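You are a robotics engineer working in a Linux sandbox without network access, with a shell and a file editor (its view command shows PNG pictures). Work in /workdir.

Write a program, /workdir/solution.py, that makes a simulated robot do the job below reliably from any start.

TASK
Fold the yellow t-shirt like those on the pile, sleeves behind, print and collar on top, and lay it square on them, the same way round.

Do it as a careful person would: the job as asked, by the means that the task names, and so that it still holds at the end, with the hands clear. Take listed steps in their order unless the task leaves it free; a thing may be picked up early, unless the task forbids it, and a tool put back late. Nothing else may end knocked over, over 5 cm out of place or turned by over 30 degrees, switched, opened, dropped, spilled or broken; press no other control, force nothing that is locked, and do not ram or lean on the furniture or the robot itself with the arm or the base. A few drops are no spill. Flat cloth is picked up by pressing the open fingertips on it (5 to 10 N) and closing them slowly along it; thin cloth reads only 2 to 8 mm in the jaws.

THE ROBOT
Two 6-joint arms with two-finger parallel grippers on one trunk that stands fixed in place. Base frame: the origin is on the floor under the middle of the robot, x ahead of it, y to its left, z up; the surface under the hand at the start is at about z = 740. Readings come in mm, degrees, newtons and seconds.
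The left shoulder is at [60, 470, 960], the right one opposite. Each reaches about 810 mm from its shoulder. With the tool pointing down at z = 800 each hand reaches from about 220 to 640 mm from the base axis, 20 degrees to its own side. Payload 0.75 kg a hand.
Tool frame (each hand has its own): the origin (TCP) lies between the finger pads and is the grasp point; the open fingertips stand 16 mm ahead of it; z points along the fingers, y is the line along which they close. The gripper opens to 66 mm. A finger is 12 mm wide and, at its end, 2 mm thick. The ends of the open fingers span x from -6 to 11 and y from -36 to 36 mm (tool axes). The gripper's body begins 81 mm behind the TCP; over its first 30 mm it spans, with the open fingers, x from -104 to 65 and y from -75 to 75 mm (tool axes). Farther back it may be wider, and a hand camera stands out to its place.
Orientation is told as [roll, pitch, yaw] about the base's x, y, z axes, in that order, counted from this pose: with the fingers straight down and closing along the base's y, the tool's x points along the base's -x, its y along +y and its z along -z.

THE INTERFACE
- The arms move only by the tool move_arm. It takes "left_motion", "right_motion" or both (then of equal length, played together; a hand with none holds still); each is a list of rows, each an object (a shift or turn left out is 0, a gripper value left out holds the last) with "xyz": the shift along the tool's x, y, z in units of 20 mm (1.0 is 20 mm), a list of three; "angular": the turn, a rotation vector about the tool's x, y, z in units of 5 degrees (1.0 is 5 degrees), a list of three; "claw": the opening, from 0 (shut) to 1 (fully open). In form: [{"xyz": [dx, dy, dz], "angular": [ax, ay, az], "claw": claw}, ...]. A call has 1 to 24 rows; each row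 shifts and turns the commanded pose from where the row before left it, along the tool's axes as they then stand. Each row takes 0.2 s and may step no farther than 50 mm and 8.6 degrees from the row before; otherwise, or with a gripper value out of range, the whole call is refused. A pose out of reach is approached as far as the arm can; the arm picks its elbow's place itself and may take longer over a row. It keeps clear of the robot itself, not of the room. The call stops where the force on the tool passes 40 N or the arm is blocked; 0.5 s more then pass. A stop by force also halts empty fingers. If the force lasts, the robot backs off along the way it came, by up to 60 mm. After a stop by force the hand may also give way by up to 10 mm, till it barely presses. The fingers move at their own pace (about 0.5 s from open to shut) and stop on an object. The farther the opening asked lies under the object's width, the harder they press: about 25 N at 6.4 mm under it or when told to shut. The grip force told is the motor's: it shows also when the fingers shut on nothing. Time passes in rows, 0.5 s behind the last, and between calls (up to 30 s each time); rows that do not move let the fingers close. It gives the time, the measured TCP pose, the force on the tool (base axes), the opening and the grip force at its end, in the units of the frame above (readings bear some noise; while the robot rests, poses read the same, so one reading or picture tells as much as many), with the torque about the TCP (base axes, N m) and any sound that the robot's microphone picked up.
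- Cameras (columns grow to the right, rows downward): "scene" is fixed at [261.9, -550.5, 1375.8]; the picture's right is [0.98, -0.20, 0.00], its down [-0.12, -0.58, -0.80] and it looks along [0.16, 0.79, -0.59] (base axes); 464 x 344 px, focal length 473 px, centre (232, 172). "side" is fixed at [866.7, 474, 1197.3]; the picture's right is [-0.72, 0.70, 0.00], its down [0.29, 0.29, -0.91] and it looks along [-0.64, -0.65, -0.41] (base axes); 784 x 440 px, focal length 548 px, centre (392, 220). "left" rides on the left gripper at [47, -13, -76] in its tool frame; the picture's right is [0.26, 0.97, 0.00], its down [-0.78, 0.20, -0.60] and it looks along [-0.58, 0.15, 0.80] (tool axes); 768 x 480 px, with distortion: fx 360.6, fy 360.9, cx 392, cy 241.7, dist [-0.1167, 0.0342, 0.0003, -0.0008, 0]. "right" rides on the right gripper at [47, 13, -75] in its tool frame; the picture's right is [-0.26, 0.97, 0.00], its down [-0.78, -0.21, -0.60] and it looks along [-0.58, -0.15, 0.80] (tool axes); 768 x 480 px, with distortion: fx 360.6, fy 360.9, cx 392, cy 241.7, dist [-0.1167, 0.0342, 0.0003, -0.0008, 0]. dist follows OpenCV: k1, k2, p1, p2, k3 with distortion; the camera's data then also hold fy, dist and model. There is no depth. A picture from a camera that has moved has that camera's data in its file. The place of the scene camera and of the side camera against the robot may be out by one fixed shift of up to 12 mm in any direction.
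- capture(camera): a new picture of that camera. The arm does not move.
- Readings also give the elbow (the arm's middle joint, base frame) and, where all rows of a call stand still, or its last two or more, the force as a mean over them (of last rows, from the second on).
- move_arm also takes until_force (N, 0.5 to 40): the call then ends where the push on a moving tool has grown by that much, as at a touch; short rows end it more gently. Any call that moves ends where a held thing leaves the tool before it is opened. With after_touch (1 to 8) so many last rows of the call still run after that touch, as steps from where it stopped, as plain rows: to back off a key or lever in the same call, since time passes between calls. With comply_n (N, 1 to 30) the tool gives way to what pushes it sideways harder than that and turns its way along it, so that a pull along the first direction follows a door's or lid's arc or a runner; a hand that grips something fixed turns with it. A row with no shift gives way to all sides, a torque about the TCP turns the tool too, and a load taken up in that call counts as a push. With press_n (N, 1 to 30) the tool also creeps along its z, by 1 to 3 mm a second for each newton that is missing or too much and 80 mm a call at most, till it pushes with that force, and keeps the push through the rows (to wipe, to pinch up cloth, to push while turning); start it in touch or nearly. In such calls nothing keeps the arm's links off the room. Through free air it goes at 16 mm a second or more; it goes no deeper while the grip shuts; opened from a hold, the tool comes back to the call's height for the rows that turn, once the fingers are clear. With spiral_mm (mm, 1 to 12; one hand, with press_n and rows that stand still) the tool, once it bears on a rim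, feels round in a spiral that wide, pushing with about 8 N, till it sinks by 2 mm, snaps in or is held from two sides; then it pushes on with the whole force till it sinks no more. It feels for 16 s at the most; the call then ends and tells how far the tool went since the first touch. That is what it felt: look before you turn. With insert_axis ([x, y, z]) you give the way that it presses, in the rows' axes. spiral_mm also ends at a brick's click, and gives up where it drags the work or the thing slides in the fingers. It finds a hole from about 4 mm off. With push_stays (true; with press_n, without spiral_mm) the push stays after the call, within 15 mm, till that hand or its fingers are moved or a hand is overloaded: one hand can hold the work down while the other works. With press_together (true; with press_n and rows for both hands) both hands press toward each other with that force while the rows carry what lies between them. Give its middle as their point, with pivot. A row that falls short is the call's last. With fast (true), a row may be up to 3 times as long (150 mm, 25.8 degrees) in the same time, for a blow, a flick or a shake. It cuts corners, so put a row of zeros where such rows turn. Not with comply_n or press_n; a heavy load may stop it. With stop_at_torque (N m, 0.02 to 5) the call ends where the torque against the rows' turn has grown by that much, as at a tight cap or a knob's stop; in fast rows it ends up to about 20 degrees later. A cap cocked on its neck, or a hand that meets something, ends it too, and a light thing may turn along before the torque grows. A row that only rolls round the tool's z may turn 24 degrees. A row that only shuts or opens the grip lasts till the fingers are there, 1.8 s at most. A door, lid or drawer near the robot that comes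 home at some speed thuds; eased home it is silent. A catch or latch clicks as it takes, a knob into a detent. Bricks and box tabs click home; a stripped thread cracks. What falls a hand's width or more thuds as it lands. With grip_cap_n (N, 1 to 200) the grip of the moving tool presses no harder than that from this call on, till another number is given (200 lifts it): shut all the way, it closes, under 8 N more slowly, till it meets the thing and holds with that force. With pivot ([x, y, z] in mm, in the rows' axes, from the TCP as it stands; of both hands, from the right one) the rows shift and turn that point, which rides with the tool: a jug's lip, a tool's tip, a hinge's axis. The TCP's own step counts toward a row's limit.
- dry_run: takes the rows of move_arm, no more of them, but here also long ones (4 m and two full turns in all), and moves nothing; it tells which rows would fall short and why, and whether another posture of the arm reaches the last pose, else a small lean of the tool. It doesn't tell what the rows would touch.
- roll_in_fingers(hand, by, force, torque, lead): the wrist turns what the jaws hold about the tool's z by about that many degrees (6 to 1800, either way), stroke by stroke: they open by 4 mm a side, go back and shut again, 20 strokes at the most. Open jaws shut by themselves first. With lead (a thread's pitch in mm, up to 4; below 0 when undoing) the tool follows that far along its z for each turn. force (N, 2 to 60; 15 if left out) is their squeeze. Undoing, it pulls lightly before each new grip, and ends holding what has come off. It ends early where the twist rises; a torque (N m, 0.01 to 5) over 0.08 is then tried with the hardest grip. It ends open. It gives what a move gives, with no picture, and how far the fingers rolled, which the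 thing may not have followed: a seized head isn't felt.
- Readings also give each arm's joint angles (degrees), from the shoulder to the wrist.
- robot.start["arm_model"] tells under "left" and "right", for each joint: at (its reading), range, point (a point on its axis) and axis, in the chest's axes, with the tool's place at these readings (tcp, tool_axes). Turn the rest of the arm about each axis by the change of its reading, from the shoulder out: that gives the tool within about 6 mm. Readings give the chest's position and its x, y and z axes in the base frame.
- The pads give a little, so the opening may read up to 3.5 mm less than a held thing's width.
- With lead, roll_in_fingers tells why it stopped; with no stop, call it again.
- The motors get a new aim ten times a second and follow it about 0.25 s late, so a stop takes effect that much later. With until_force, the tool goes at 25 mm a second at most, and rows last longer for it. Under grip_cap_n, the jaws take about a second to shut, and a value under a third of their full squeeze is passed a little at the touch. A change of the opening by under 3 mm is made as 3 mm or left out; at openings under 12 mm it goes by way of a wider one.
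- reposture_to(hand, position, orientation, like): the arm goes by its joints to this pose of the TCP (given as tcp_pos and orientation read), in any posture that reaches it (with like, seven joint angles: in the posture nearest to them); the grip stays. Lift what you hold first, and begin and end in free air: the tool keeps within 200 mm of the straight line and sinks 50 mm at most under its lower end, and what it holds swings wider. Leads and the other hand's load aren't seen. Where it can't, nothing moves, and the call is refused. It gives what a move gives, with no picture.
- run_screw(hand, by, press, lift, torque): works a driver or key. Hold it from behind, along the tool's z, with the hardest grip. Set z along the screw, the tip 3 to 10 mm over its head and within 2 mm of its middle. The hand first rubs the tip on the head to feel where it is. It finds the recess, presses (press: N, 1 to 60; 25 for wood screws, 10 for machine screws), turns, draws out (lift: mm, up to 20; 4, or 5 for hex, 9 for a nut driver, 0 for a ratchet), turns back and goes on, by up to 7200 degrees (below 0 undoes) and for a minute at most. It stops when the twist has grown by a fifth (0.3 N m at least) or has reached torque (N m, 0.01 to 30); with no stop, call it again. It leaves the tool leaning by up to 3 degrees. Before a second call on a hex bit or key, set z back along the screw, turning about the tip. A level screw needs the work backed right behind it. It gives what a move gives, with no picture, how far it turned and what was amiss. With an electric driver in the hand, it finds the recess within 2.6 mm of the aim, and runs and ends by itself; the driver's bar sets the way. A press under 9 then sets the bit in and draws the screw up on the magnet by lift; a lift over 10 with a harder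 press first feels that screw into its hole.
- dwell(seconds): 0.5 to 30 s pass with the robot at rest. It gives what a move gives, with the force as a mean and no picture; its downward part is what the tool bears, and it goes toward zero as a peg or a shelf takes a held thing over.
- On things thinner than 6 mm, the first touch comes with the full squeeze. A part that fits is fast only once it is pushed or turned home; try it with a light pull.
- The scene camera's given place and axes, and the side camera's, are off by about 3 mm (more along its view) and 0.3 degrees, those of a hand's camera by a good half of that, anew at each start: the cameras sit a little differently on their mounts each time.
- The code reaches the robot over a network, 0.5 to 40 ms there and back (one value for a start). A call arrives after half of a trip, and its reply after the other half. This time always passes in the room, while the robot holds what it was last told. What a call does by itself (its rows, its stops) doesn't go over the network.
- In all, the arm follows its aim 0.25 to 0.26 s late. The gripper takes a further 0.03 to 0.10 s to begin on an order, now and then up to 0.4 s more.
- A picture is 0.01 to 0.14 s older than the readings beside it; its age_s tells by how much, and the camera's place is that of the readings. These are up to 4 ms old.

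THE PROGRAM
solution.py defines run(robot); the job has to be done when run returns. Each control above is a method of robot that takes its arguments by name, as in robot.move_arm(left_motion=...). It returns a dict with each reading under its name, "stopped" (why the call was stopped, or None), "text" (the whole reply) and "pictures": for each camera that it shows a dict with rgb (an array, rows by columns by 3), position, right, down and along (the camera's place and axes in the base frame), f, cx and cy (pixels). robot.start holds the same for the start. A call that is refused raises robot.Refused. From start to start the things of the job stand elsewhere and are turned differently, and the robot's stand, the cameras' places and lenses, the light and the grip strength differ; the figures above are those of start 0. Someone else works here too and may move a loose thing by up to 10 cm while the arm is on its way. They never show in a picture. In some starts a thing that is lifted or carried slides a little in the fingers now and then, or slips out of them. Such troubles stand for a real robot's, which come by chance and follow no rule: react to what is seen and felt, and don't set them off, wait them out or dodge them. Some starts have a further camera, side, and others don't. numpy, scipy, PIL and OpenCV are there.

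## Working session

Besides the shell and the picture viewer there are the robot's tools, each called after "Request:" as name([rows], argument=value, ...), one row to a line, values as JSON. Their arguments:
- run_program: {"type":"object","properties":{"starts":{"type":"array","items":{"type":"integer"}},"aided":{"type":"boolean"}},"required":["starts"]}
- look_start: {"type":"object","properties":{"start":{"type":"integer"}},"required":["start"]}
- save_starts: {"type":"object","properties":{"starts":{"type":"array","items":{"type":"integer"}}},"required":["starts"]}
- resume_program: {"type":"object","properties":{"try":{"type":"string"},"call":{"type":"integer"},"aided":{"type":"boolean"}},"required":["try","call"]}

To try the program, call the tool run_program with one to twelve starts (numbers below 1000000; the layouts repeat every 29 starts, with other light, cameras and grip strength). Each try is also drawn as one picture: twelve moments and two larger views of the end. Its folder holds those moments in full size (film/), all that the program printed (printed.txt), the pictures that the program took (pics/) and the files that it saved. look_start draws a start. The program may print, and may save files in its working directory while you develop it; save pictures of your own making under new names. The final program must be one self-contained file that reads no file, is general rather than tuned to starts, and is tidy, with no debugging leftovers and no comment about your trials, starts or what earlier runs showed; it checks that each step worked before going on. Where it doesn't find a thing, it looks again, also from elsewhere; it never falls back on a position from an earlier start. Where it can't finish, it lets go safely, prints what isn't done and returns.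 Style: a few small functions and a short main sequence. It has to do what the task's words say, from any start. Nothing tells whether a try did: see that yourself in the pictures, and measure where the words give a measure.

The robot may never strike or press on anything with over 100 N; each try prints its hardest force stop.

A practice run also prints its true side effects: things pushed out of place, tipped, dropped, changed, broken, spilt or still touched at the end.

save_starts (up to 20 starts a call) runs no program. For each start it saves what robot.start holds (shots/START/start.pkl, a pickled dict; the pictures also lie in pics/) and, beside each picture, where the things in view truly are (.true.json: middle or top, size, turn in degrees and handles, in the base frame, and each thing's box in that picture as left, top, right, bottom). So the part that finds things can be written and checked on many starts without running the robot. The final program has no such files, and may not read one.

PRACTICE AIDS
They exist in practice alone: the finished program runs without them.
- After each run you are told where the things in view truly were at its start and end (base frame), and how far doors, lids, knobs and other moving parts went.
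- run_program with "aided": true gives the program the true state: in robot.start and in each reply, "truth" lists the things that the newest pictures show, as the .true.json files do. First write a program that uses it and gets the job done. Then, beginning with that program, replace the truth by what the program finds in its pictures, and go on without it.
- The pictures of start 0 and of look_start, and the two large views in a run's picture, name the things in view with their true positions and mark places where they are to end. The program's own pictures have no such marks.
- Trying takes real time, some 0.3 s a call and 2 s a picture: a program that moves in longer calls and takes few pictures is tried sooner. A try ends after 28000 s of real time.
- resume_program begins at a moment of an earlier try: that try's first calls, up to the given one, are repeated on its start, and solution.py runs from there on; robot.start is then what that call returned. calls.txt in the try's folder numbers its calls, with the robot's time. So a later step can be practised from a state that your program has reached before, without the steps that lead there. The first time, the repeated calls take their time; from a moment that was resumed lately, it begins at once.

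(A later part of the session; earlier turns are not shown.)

View /workdir/tmp/a.png

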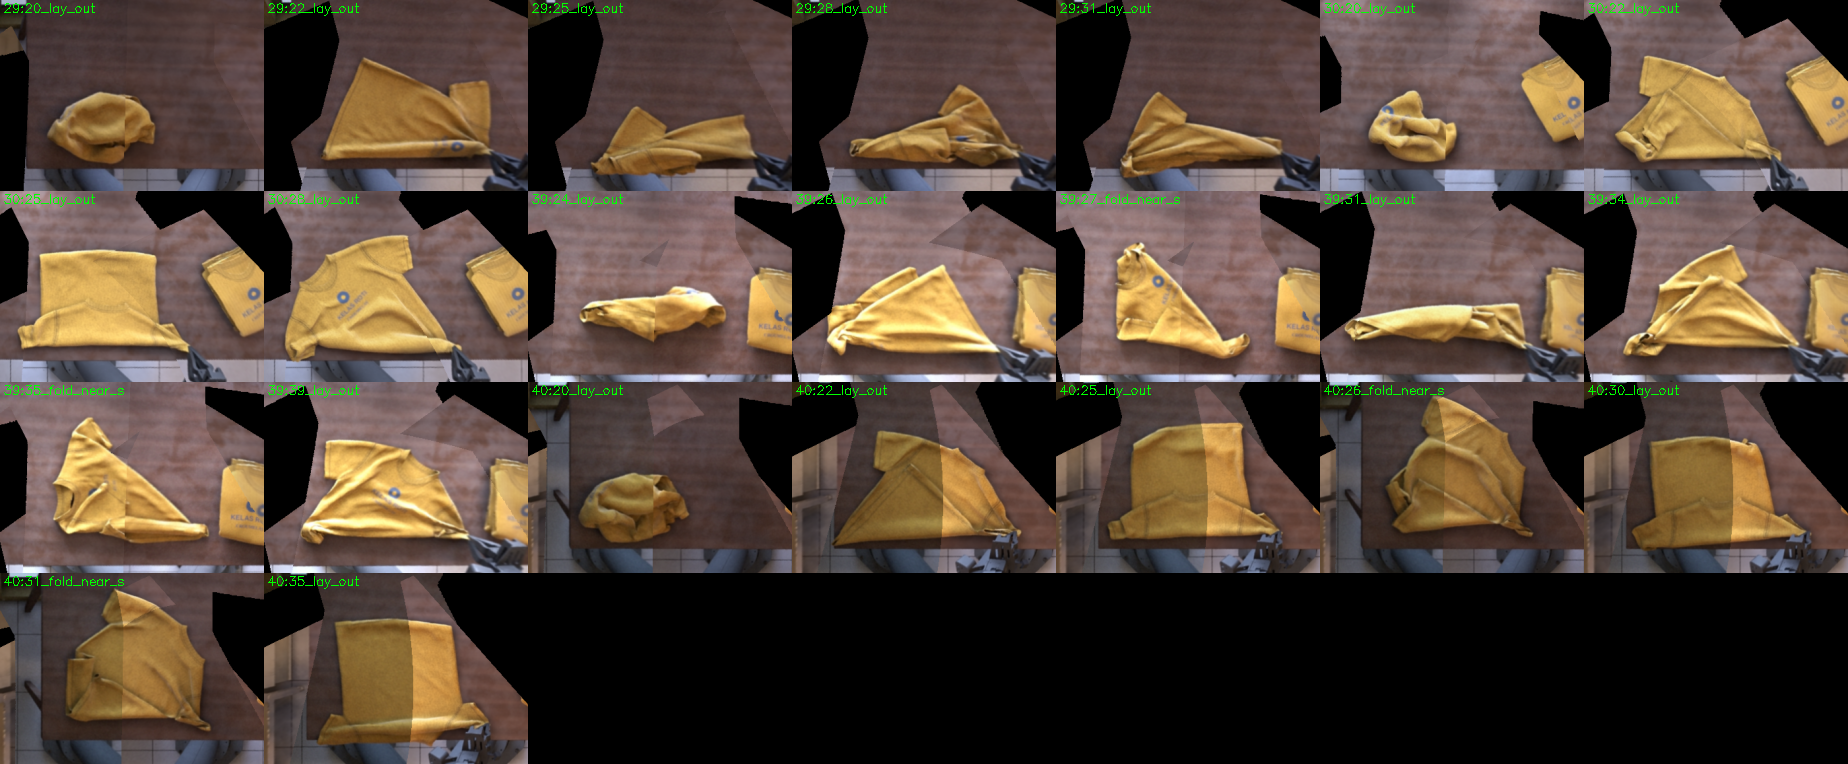

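```bash
cd /workdir; wc -l src/*; cat src/a_move.py
```

```text
  217 src/a_move.py
  321 src/b_see.py
  459 src/c_job.py
   95 src/dbg.py
    6 src/exp.py
 1098 total
"""Folds the t-shirt like those on the pile and lays it on them.

Places on the table are complex numbers x + iy (mm), angles are degrees, heights count from the table's top.
A pose is [x, y, z, lean towards x, lean towards y, yaw]; the fingers close across the yaw.
"""
from contextlib import suppress
from itertools import cycle
from typing import NamedTuple

import cv2
import numpy as np
from scipy import ndimage
from scipy.optimize import least_squares
from scipy.spatial.transform import Rotation

TABLE = 740.0
LENGTH, WIDTH, PILE_HEIGHT = 244, 215, 41
HANDS = ("left", "right")
SHOULDER = {"left": np.array([60., 470, 960]), "right": np.array([60., -470, 960])}
DOWN = np.diag([-1., 1, -1])


class Setback(Exception):
    """A step did not work."""


def check(condition, complaint):
    if not condition:
        raise Setback(complaint)


def heading(angle):
    return np.exp(1j * np.radians(angle))


def bearing(z):
    return np.angle(z, deg=True)


def unit(z):
    return z / (abs(z) + 1e-9)


def wrap(angle, period=360):
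    return (angle + period / 2) % period - period / 2


def flat(points):
    return points[..., 0] + 1j * points[..., 1]


class Frame(NamedTuple):
    """A place and a direction on the table."""
    origin: complex
    axis: complex

    def world(self, z):
        return self.origin + self.axis * z

    def local(self, z):
        return (z - self.origin) / self.axis


# ---------------------------------------------------------------- moving

def pose(place, height, yaw, lean=0j):
    return np.array([place.real, place.imag, TABLE + height, lean.real, lean.imag, yaw])


def shifted(p, shift, up):
    return p + [shift.real, shift.imag, up, 0, 0, 0]


def raised(p, up):
    return shifted(p, 0j, up)


def rotation(p):
    lean = Rotation.from_rotvec([p[4], -p[3], 0], degrees=True)
    return (lean * Rotation.from_euler("z", p[5], degrees=True)).as_matrix() @ DOWN


def outward(hand, place):
    return bearing(place - flat(SHOULDER[hand]))


def slack(hand, position, leans):
    """How far inside the arm's range the tool is at this position, for each of these leans."""
    leans = np.radians(np.atleast_2d(leans))
    tilt = np.linalg.norm(leans, axis=1)
    tool = np.c_[leans * np.sinc(tilt / np.pi)[:, None], -np.cos(tilt)]
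    wrist = position - 200 * tool - SHOULDER[hand]
    radius, span = abs(flat(wrist)), np.linalg.norm(wrist, axis=1)
    slope, bend = np.arctan2(radius, wrist[:, 2]), np.arccos(np.minimum(span / 606, 1))
    along = (tool[:, 2] + 1j * (flat(tool) / unit(flat(wrist))).real) * np.exp(-1j * (slope + bend))
    pitch = np.degrees(np.arccos(np.clip(along.real, -1, 1)))
    return np.min([595 - span, 2 * (78.8 - np.degrees(slope - bend)), 2 * (120 - pitch), 100 * along.imag - 12], axis=0)


def reachable(hand, p):
    """The pose, leaning more or less far away from the shoulder and drawn back towards it as the arm needs."""
    out = heading(outward(hand, flat(p)))
    way = np.array([out.real, out.imag])
    leans = np.linspace([p[3:5]] * 2, np.outer((110, -10), way), 220).reshape(-1, 2)
    for back in range(0, 100, 3):
        position = p[:3] - back * np.r_[way, 0]
        room = np.minimum(slack(hand, position, leans), 0)
        if room.max() == 0:
            break
    return np.r_[position, leans[room.argmax()], p[5]]


def touching(hand, place, yaw, tilt=0, top=0):
    """The pose with both fingertips on a surface round this place, tilted as far as the arm needs."""
    for lean in sorted(range(47), key=lambda lean: abs(lean - tilt)):
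        p = pose(place, top, yaw, lean * heading(yaw))
        axes = rotation(p)
        p[:2] -= (axes @ [5, 0, 16])[:2]
        p[2] -= min((axes @ [x, 0, 16])[2] for x in (-6, 11))
        if slack(hand, p[:3], p[3:5])[0] >= 0:
            break
    return p


def closing(hand, place, along, tilt, top):
    """The touching pose that closes as nearly along this direction as the arm can."""
    out = outward(hand, place)
    bias = -25 if hand == "left" else 25
    off = wrap(bearing(along) + 90 - out - bias, 180) + bias
    for cut in range(0, 120, 5):
        p = touching(hand, place, out + np.sign(off) * max(abs(off) - cut, 0), tilt, top)
        if slack(hand, p[:3], p[3:5])[0] >= 0:
            return p
    raise Setback(f"the {hand} hand does not reach the cloth")


def viewpoint(hand, place):
    """A pose whose camera sees this place from above, between the open fingers."""
    side = 1 if hand == "left" else -1
    at = complex(np.clip(place.real + 90, 480, 560), np.clip(place.imag + 215 * side, -690, 690))
    out = outward(hand, at)
    return pose(at, 530, out - 160 * side, 36 * heading(out))


class Arms:
    """Moves the hands along lists of poses."""

    def __init__(self, robot):
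        self.robot, self.reply = robot, robot.start
        self.goal = {hand: self.measured(hand) for hand in HANDS}
        self.sent = dict(self.goal)

    def measured(self, hand):
        position = np.array(self.reply[hand + "_tcp_pos"], float)
        axes = Rotation.from_euler("xyz", self.reply[hand + "_orientation"], degrees=True).as_matrix() @ DOWN
        lean = unit(flat(axes[:, 2])) * np.degrees(np.arccos(np.clip(-axes[2, 2], -1, 1)))
        p = np.r_[position, lean.real, lean.imag, 0]
        out = outward(hand, flat(p))
        p[5] = out + wrap(-bearing(flat((rotation(p).T @ axes)[:, 0])) - out)
        return p

    def rows(self, legs, step, turn):
        """Equally many rows for each hand, from the first pose of its leg to the second."""
        paths = {hand: np.array([self.sent[hand], *(reachable(hand, p) for p in np.linspace(*leg, 13)[1:])])
                 for hand, leg in legs.items()}
        cost = np.zeros(12)
        for path in paths.values():
            turns = Rotation.from_matrix([rotation(p).T @ rotation(q) for p, q in zip(path, path[1:])])
            shifts = np.linalg.norm(np.diff(path[:, :3], axis=0), axis=1)
            cost = np.max([cost, shifts / step, np.degrees(turns.magnitude()) / turn], axis=0)
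        time = np.r_[0, np.cumsum(cost + 1e-6)]
        ticks = np.linspace(0, time[-1], int(time[-1]) + 2)
        rows = {}
        for hand, path in paths.items():
            self.goal[hand], self.sent[hand] = legs[hand][1], path[-1]
            path = np.array([np.interp(ticks, time, column) for column in path.T]).T
            rows[hand] = [{"xyz": list(rotation(p).T @ (q - p)[:3] / 20),
                           "angular": list(Rotation.from_matrix(rotation(p).T @ rotation(q)).as_rotvec(True) / 5)}
                          for p, q in zip(path, path[1:])]
        return rows

    def call(self, rows, **options):
        """Plays the rows; tells whether the arms could follow them all."""
        try:
            self.reply = self.robot.move_arm(**{hand + "_motion": rows[hand] for hand in rows}, **options)
        except self.robot.Refused as refusal:
            self.reply = dict(self.reply, stopped=str(refusal))
        short = self.reply["stopped"] or "out of reach" in self.reply["text"]
        for hand in rows if short else ():
            self.goal[hand] = self.sent[hand] = self.measured(hand)
        check(not self.reply["stopped"], self.reply["stopped"])
        return not short

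    def go(self, paths, step=48, turn=8, opening=None, retries=2, **options):
        """paths gives each moving hand a pose or a list of poses; step may be a list, one for each leg."""
        paths = {hand: np.atleast_2d(path) for hand, path in paths.items()}
        rows = {hand: [] for hand in paths}
        for i, size in enumerate(np.broadcast_to(step, max(map(len, paths.values())))):
            legs = {hand: (self.goal[hand], path[min(i, len(path) - 1)]) for hand, path in paths.items()}
            for hand, leg in self.rows(legs, size, turn).items():
                rows[hand] += leg if opening is None else [dict(row, claw=opening[hand] / 66) for row in leg]
        for i in range(0, max(map(len, rows.values())), 24):
            if not self.call({hand: rows[hand][i:i + 24] for hand in rows}, **options):
                if max(np.linalg.norm((path[-1] - self.goal[hand])[:3]) for hand, path in paths.items()) > 30:
                    check(retries, "a pose is out of reach")
                    self.go({hand: path[-1] for hand, path in paths.items()}, np.max(step), turn, opening, retries - 1, **options)
                return

    def swift(self, paths, opening=None):
        self.go(paths, step=90, turn=22, opening=opening or dict.fromkeys(paths, 66), fast=True)

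    def grip(self, hands, opening, **options):
        self.call({hand: [{"claw": opening / 66}] for hand in hands}, **options)

    def holds(self, hand, thickness=1):
        return thickness < self.reply[hand + "_gripper_width"] < 24
```

```bash
cd /workdir; cat src/b_see.py
```

```text
# ---------------------------------------------------------------- seeing

CELL, CORNER, SHAPE = 2.0, 120 - 780j, (410, 720)
GRID = CORNER + CELL * flat(np.stack(np.indices(SHAPE), -1))
ASIDE = {"left": 440 + 230j, "right": 460 - 420j}
FINGERS = ([(0, 120), (300, 108), (300, 180), (140, 480), (0, 480)],
           [(480, 200), (508, 165), (768, 285), (768, 480), (525, 480)])


def blur(image, sigma):
    return cv2.GaussianBlur(image.astype(np.float32), (0, 0), sigma)


def morph(mask, kind, radius):
    disc = cv2.getStructuringElement(cv2.MORPH_ELLIPSE, (2 * int(radius / CELL) + 1,) * 2)
    return cv2.morphologyEx(mask.astype(np.uint8), kind, disc) > 0


def patches(mask, least=5000):
    """The connected parts of a mask with more than this area, the largest first."""
    _, labels, stats, _ = cv2.connectedComponentsWithStats(mask.astype(np.uint8))
    areas = stats[1:, cv2.CC_STAT_AREA] * CELL ** 2
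    return [labels == i + 1 for i in np.argsort(-areas) if areas[i] > least]


class View:
    """One picture, with a correction (turn in degrees, shift in mm) of its camera's pose."""

    def __init__(self, name, picture, fix=(0,) * 6):
        self.picture, self.fix = picture, np.array(fix, float)
        self.doubt = np.repeat((3, 6) if name in HANDS else (.3, 8), 3)
        self.trust = 1 if name in HANDS else .3
        free = np.ones(picture["rgb"].shape[:2], np.uint8)
        for finger in map(np.array, FINGERS if name in HANDS else ()):
            if name == "right":
                finger[:, 0] = np.where(finger[:, 0] < 768, 784 - finger[:, 0], 0)
            cv2.fillPoly(free, [finger], 0)
        self.layers = np.dstack([np.log(blur(picture["rgb"], .7) + 3), free]).astype(np.float32)

    def camera(self, fix):
        axes = np.array([self.picture[key] for key in ("right", "down", "along")], float)
        return self.picture["position"] + fix[3:], cv2.Rodrigues(np.radians(fix[:3]))[0].T @ axes

    def rays(self, places, height=0):
        position, axes = self.camera(self.fix)
        return (np.stack([places.real, places.imag, np.full(places.shape, TABLE + height)], -1) - position) @ axes.T

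    def hits(self, rays, fix):
        position, axes = self.camera(fix)
        rays = rays @ axes
        return flat(position) + flat(rays) * (TABLE - position[2]) / rays[:, 2]

    def from_above(self, height=0):
        """On the grid at this height: the logarithm of the colours, how steeply they are seen, and where wood is."""
        p, rays = self.picture, self.rays(GRID, height)
        k1, k2 = p.get("dist", (0, 0))[:2]
        u = rays[..., :2] / np.maximum(rays[..., 2:], 1)
        r = np.minimum((u ** 2).sum(-1, keepdims=True), 3)
        u = u * (1 + k1 * r + k2 * r * r) * (p["f"], p.get("fy", p["f"])) + (p["cx"], p["cy"])
        top = cv2.remap(self.layers, np.clip(u, -9, 9999).astype(np.float32), None, cv2.INTER_LINEAR)
        steep = (p["position"][2] - TABLE - height) / np.linalg.norm(rays, axis=-1)
        steep *= (top[..., 3] > .99) & (steep > .33)
        red, yellow = top[..., 0] - top[..., 1], top[..., 1] - top[..., 2]
        wood = (steep > 0) & (top[..., 1] > 3.2) & (red > .08) & (yellow < .36) & (yellow < red)
        return top[..., :3], steep, wood

    def read_grain(self):
        colour, _, wood = self.from_above()
        self.wood = mask = morph(wood, cv2.MORPH_ERODE, 6).astype(np.float32)

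        def mean(image, sigma):
            return blur(image * mask, sigma) / (blur(mask, sigma) + 1e-4)

        bands = [mean(c, 1.5) - mean(c, 7) for c in (colour[..., 0] - colour[..., 2], colour.mean(-1))]
        self.grain = np.dstack([band * mask / (np.sqrt(mean(band ** 2, 14)) + 1e-3) for band in bands])


def grain_matches(a, b, reach, half=22):
    """Pairs of places at which two views show the same patch of the wood's grain."""
    size = 2 * half + 1
    cover = [cv2.blur(view.wood, (size, size), borderType=cv2.BORDER_CONSTANT) for view in (a, b)]
    pairs = []
    for i, j in np.argwhere(((cover[0] > .85) & (cover[1] > .6))[half:-half:18, half:-half:18]) * 18:
        i0, j0 = max(i - reach, 0), max(j - reach, 0)
        patch = a.grain[i:i + size, j:j + size]
        score = cv2.matchTemplate(b.grain[i0:i + size + reach, j0:j + size + reach], patch, cv2.TM_CCORR)
        u, v = np.unravel_index(score.argmax(), score.shape)
        if score[u, v] > .42 * patch.size and 0 < u < score.shape[0] - 1 and 0 < v < score.shape[1] - 1:
            pairs.append([GRID[i + half, j + half], GRID[i0 + u + half, j0 + v + half]])
    return np.array(pairs)


def register(views, known=()):
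    """Corrects the views' poses until they agree on the grain, with each other and with the known ones."""
    everyone = [*views, *known]
    for reach, tolerance in (40, 10), (12, 3), (5, 2):
        for view in views:
            view.read_grain()
        links = [(i, j, a.rays(pairs[:, 0]), b.rays(pairs[:, 1]))
                 for i, a in enumerate(views) for j, b in enumerate(everyone) if j > i
                 for pairs in [grain_matches(a, b, reach)] if len(pairs) >= 4]

        def misfit(x):
            fixes = [*x.reshape(-1, 6), *(view.fix for view in known)]
            out = [fix / view.doubt for fix, view in zip(fixes, views)]
            for i, j, a, b in links:
                gap = (everyone[i].hits(a, fixes[i]) - everyone[j].hits(b, fixes[j])) / tolerance
                size = abs(gap) ** 2 + 1e-9
                out.append((.5 * gap * np.sqrt(np.log1p(size) / size)).view(float))
            return np.concatenate(out)

        best = least_squares(misfit, np.ravel([view.fix for view in views]), max_nfev=20).x
        for view, fix in zip(views, best.reshape(-1, 6)):
            view.fix = fix


def below_median(image, radius=30):
    """By how much each cell lies under the median of its surroundings."""
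    return cv2.medianBlur(np.clip(image * 100 + 100, 0, 255).astype(np.uint8), int(radius / CELL) * 2 + 1) / 100 - 1 - image


class Top:
    """Where the views together show wood, yellow cloth and its print, seen from above."""

    def __init__(self, views, height=4, left_edge=np.inf):
        yellow, self.wood, self.seen, self.close = np.zeros((4, *SHAPE), bool)
        ink, best = np.zeros((2, *SHAPE))
        for view in views:
            colour, steep, wood = view.from_above(height)
            if not wood.any():
                continue
            red, green, blue = np.moveaxis(colour - np.median(colour[wood], axis=0), -1, 0)
            cloth = (steep > 0) & (green - blue > np.interp(green, (-.6, -.2, .35, .9), (.48, .34, .34, .12)))
            cloth &= np.where(GRID.imag < left_edge, green > -1, (green > .1) & (green - blue > .34))
            clear = cv2.distanceTransform((steep > 0).astype(np.uint8), cv2.DIST_L2, 3).clip(max=8)
            merit = clear * steep ** 2 * view.trust
            for gap, share in (4, .2), (24, .01):
                merit *= np.where(morph(cloth | wood, cv2.MORPH_CLOSE, gap), 1, share)
            self.close |= (steep > 0) & (view.trust == 1)
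            use = merit > best
            best[use], yellow[use], self.wood[use], self.seen[use] = merit[use], cloth[use], wood[use], True
            ink[use] = np.minimum(below_median(red - blue), 1.5 * below_median(red))[use]
        yellow = morph(yellow, cv2.MORPH_OPEN, 2)
        self.cloth = ndimage.binary_fill_holes(yellow | morph(yellow, cv2.MORPH_CLOSE, 14) & ~self.wood)
        self.ink = np.maximum(ink - .07, 0) * morph(self.cloth, cv2.MORPH_ERODE, 10)

    def left_edge(self):
        """The y at which the table ends on the left."""
        rows = (GRID[:, 0].real > 300) & (GRID[:, 0].real < 780)
        share = self.wood[rows].sum(0) / ((self.seen & ~self.cloth)[rows].sum(0) + 1)
        beyond = (GRID[0].imag > 0) & (share < .75)
        return GRID[0].imag[beyond].min(initial=GRID.imag.max())

    def ring(self, mask):
        """The middle of the print's ring on this cloth, or None."""
        ink = self.ink * mask
        dense = blur(ink, 5)
        if dense.max() < .15:
            return None
        ring = GRID.flat[dense.argmax()]
        for _ in range(3):
            ring = np.average(GRID, weights=ink * (abs(GRID - ring) < 26))
        return ring

    def logo(self, mask):
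        """The frame of the print on this cloth (in its ring, towards the collar), or None."""
        ring = self.ring(mask)
        if ring is None:
            return None
        text = self.ink * mask * (abs(GRID - ring) > 30) * (abs(GRID - ring) < 95)
        return Frame(ring, unit(ring - np.average(GRID, weights=text))) if text.sum() > 10 else None


def resampled(line, step=4):
    length = np.r_[0, np.cumsum(abs(np.diff(line)))]
    return np.interp(np.arange(0, length[-1], step), length, line)


def area(mask):
    return mask.sum() * CELL ** 2


def outline(mask):
    """Points round the mask, clockwise and 4 mm apart."""
    contours = cv2.findContours(mask.astype(np.uint8), cv2.RETR_EXTERNAL, cv2.CHAIN_APPROX_NONE)[0]
    line = CORNER + CELL * flat(max(contours, key=len)[:, 0, ::-1])
    line = ndimage.gaussian_filter1d(line, 2, mode="wrap")
    return resampled(line if (line.conj() * np.roll(line, 1)).imag.sum() > 0 else line[::-1])


class Box(NamedTuple):
    """A rectangle of cloth; its frame lies in its middle."""
    frame: Frame
    length: float
    width: float
    bulge: float


def box(mask, axis):
    """The rectangle whose sides follow the mask's edges, with its length roughly along this axis."""
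    line = outline(mask)
    edges = np.roll(line, 10) - line
    for _ in range(4):
        off = wrap(bearing(edges / axis), 90)
        axis = axis * heading(np.average(off, weights=1 / (1 + (off / 12) ** 4)))
    z = line / axis
    middle = complex(z.real.max() + z.real.min(), z.imag.max() + z.imag.min()) / 2
    z = z - middle
    ends, sides = z.real[abs(z.imag) < .75 * z.imag.max()], z.imag[abs(z.real) < .7 * z.real.max()]
    low, high = (complex(*(sign * np.percentile(sign * v[sign * v > 0], 70) for v in (ends, sides))) for sign in (-1, 1))
    size, z = high - low, z - (high + low) / 2
    bulge = np.maximum(abs(z.real) - size.real / 2, abs(z.imag) - size.imag / 2).max()
    return Box(Frame((middle + (high + low) / 2) * axis, axis), size.real, size.imag, bulge)


# The flat shirt's outline from the collar over one shoulder: real parts count towards the hem, imaginary ones sideways.
COLLAR = [-53j, 14 - 30j, 19, 14 + 30j, 53j, 42 + 146j]
SLEEVE = [108 + 268j, 205 + 218j]
CUFF = [-35j, 0, 104, 104 - 35j]


def matches(line, corners):
    """For each point of the outline: the frame that fits these corners to it from there on, and the misfit."""
    model = resampled(np.array(corners))
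    runs = line[(np.arange(len(line))[:, None] + np.arange(len(model))) % len(line)]
    axes = unit(runs @ (model - model.mean()).conj())
    origins = runs.mean(1) - axes * model.mean()
    return origins, axes, np.sqrt((abs(origins[:, None] + axes[:, None] * model - runs) ** 2).mean(1))


def collar(line):
    """The shirt's frame at its collar, and whether the collar, a shoulder and its sleeve show clearly."""
    rough = matches(line, COLLAR + SLEEVE)[2]
    origins, axes, fine = matches(line, COLLAR)
    i = (rough + 2 * fine).argmin()
    return Frame(origins[i], axes[i]), rough[i] < 16 and fine[i] < 7.5


def farthest(line, direction):
    return line[(line / direction).real.argmax()]


class Eyes:
    """Looks at the table with the hands' cameras and the scene camera."""

    def __init__(self, robot, arms):
        self.robot, self.arms = robot, arms
        pictures = robot.start["pictures"]
        fixed = [View(name, pictures[name]) for name in ("scene", "side") if name in pictures]
        self.views = self.pictures(**ASIDE)
        self.known = fixed + self.views
        register(self.known)
        for view in self.known:
            view.read_grain()
        self.views.append(fixed[0])
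        self.left_edge = Top(self.views).left_edge()
        note('left edge', self.left_edge)
        self.pile = None
        self.find_pile()

    def pictures(self, **places):
        """Pictures of these places; any other empty hand gets out of the way."""
        idle = {hand: place for hand, place in ASIDE.items() if not self.arms.holds(hand)}
        self.arms.swift({hand: viewpoint(hand, place) for hand, place in {**idle, **places}.items()})
        return [View(hand, self.robot.capture(camera=hand)["pictures"][hand]) for hand in places]

    def look(self, scene=True, more=False, **places):
        """Takes new pictures, in place of the last ones or in addition to them."""
        views = self.pictures(**places)
        register(views, self.known)
        if scene:
            views.append(View("scene", self.robot.capture(camera="scene")["pictures"]["scene"], self.known[0].fix))
        self.views = views + self.views * more

    def top(self, height=4):
        return Top(self.views, height, self.left_edge)

    def find_pile(self, laden=False):
        """Notes the rectangle of the pile, with its axis towards the collars; tells whether it showed clearly."""
        top = self.top(PILE_HEIGHT + (5 if laden else -9))
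        masks = patches(morph(top.cloth, cv2.MORPH_OPEN, 12), 20000)
        if laden:
            found = [(box(mask, self.pile.frame.axis), mask) for mask in masks if abs(GRID[mask].mean() - self.pile.frame.origin) < 220]
        else:
            found = [(box(mask, logo.axis), mask) for mask in masks for logo in [top.logo(mask)] if logo and logo.origin.imag < 0]
        if self.pile:
            found = [pair for pair in found if pair[0].length < LENGTH + 70 and pair[0].width < WIDTH + 70]
        if not found:
            return False
        self.pile, mask = min(found, key=lambda pair: pair[0].frame.origin.imag)
        sized = self.pile.bulge < 15 and abs(self.pile.length - LENGTH + 8) < 18 and abs(self.pile.width - WIDTH) < 22
        return top.close[morph(mask, cv2.MORPH_DILATE, 8)].all() and (sized or laden)

    def locate_pile(self, laden=False):
        """Looks at the pile, from more sides if it does not show clearly."""
        for shift in 0, -80 + 80j, -120j, 80 + 150j:
            self.look(scene=False, more=shift != 0, right=shift + (self.pile.frame.origin if self.pile else ASIDE["right"]))
            clear = self.find_pile(laden)
            note("laden" if laden else "clear", clear, *(np.round(self.pile.frame.origin), bearing(self.pile.frame.axis), self.pile[1:]) if self.pile else ())
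            if clear:
                break
        check(self.pile, "the pile is not in sight")
        return self.pile.frame

    def loose_cloth(self, top, least):
        """The patches of cloth on the table beside the pile."""
        z = self.pile.frame.local(GRID)
        beside = ((abs(z.real) > LENGTH / 2 + 26) | (abs(z.imag) > WIDTH / 2 + 26)) & (z.imag > -WIDTH / 2)
        return [mask for mask in patches(top.cloth & beside & (GRID.real < 790), least) if GRID[mask].imag.mean() < self.left_edge - 20]

    def shirt(self):
        """The mask of the shirt on the table, and whether its print shows; looks again if it is not in sight."""
        for place in None, 380 + 80j, 560 + 330j:
            if place:
                self.look(more=True, left=place)
            top = self.top()
            for mask in self.loose_cloth(top, 12000):
                return mask, area(top.ink * mask) > 280
        raise Setback("the shirt is not in sight")
```

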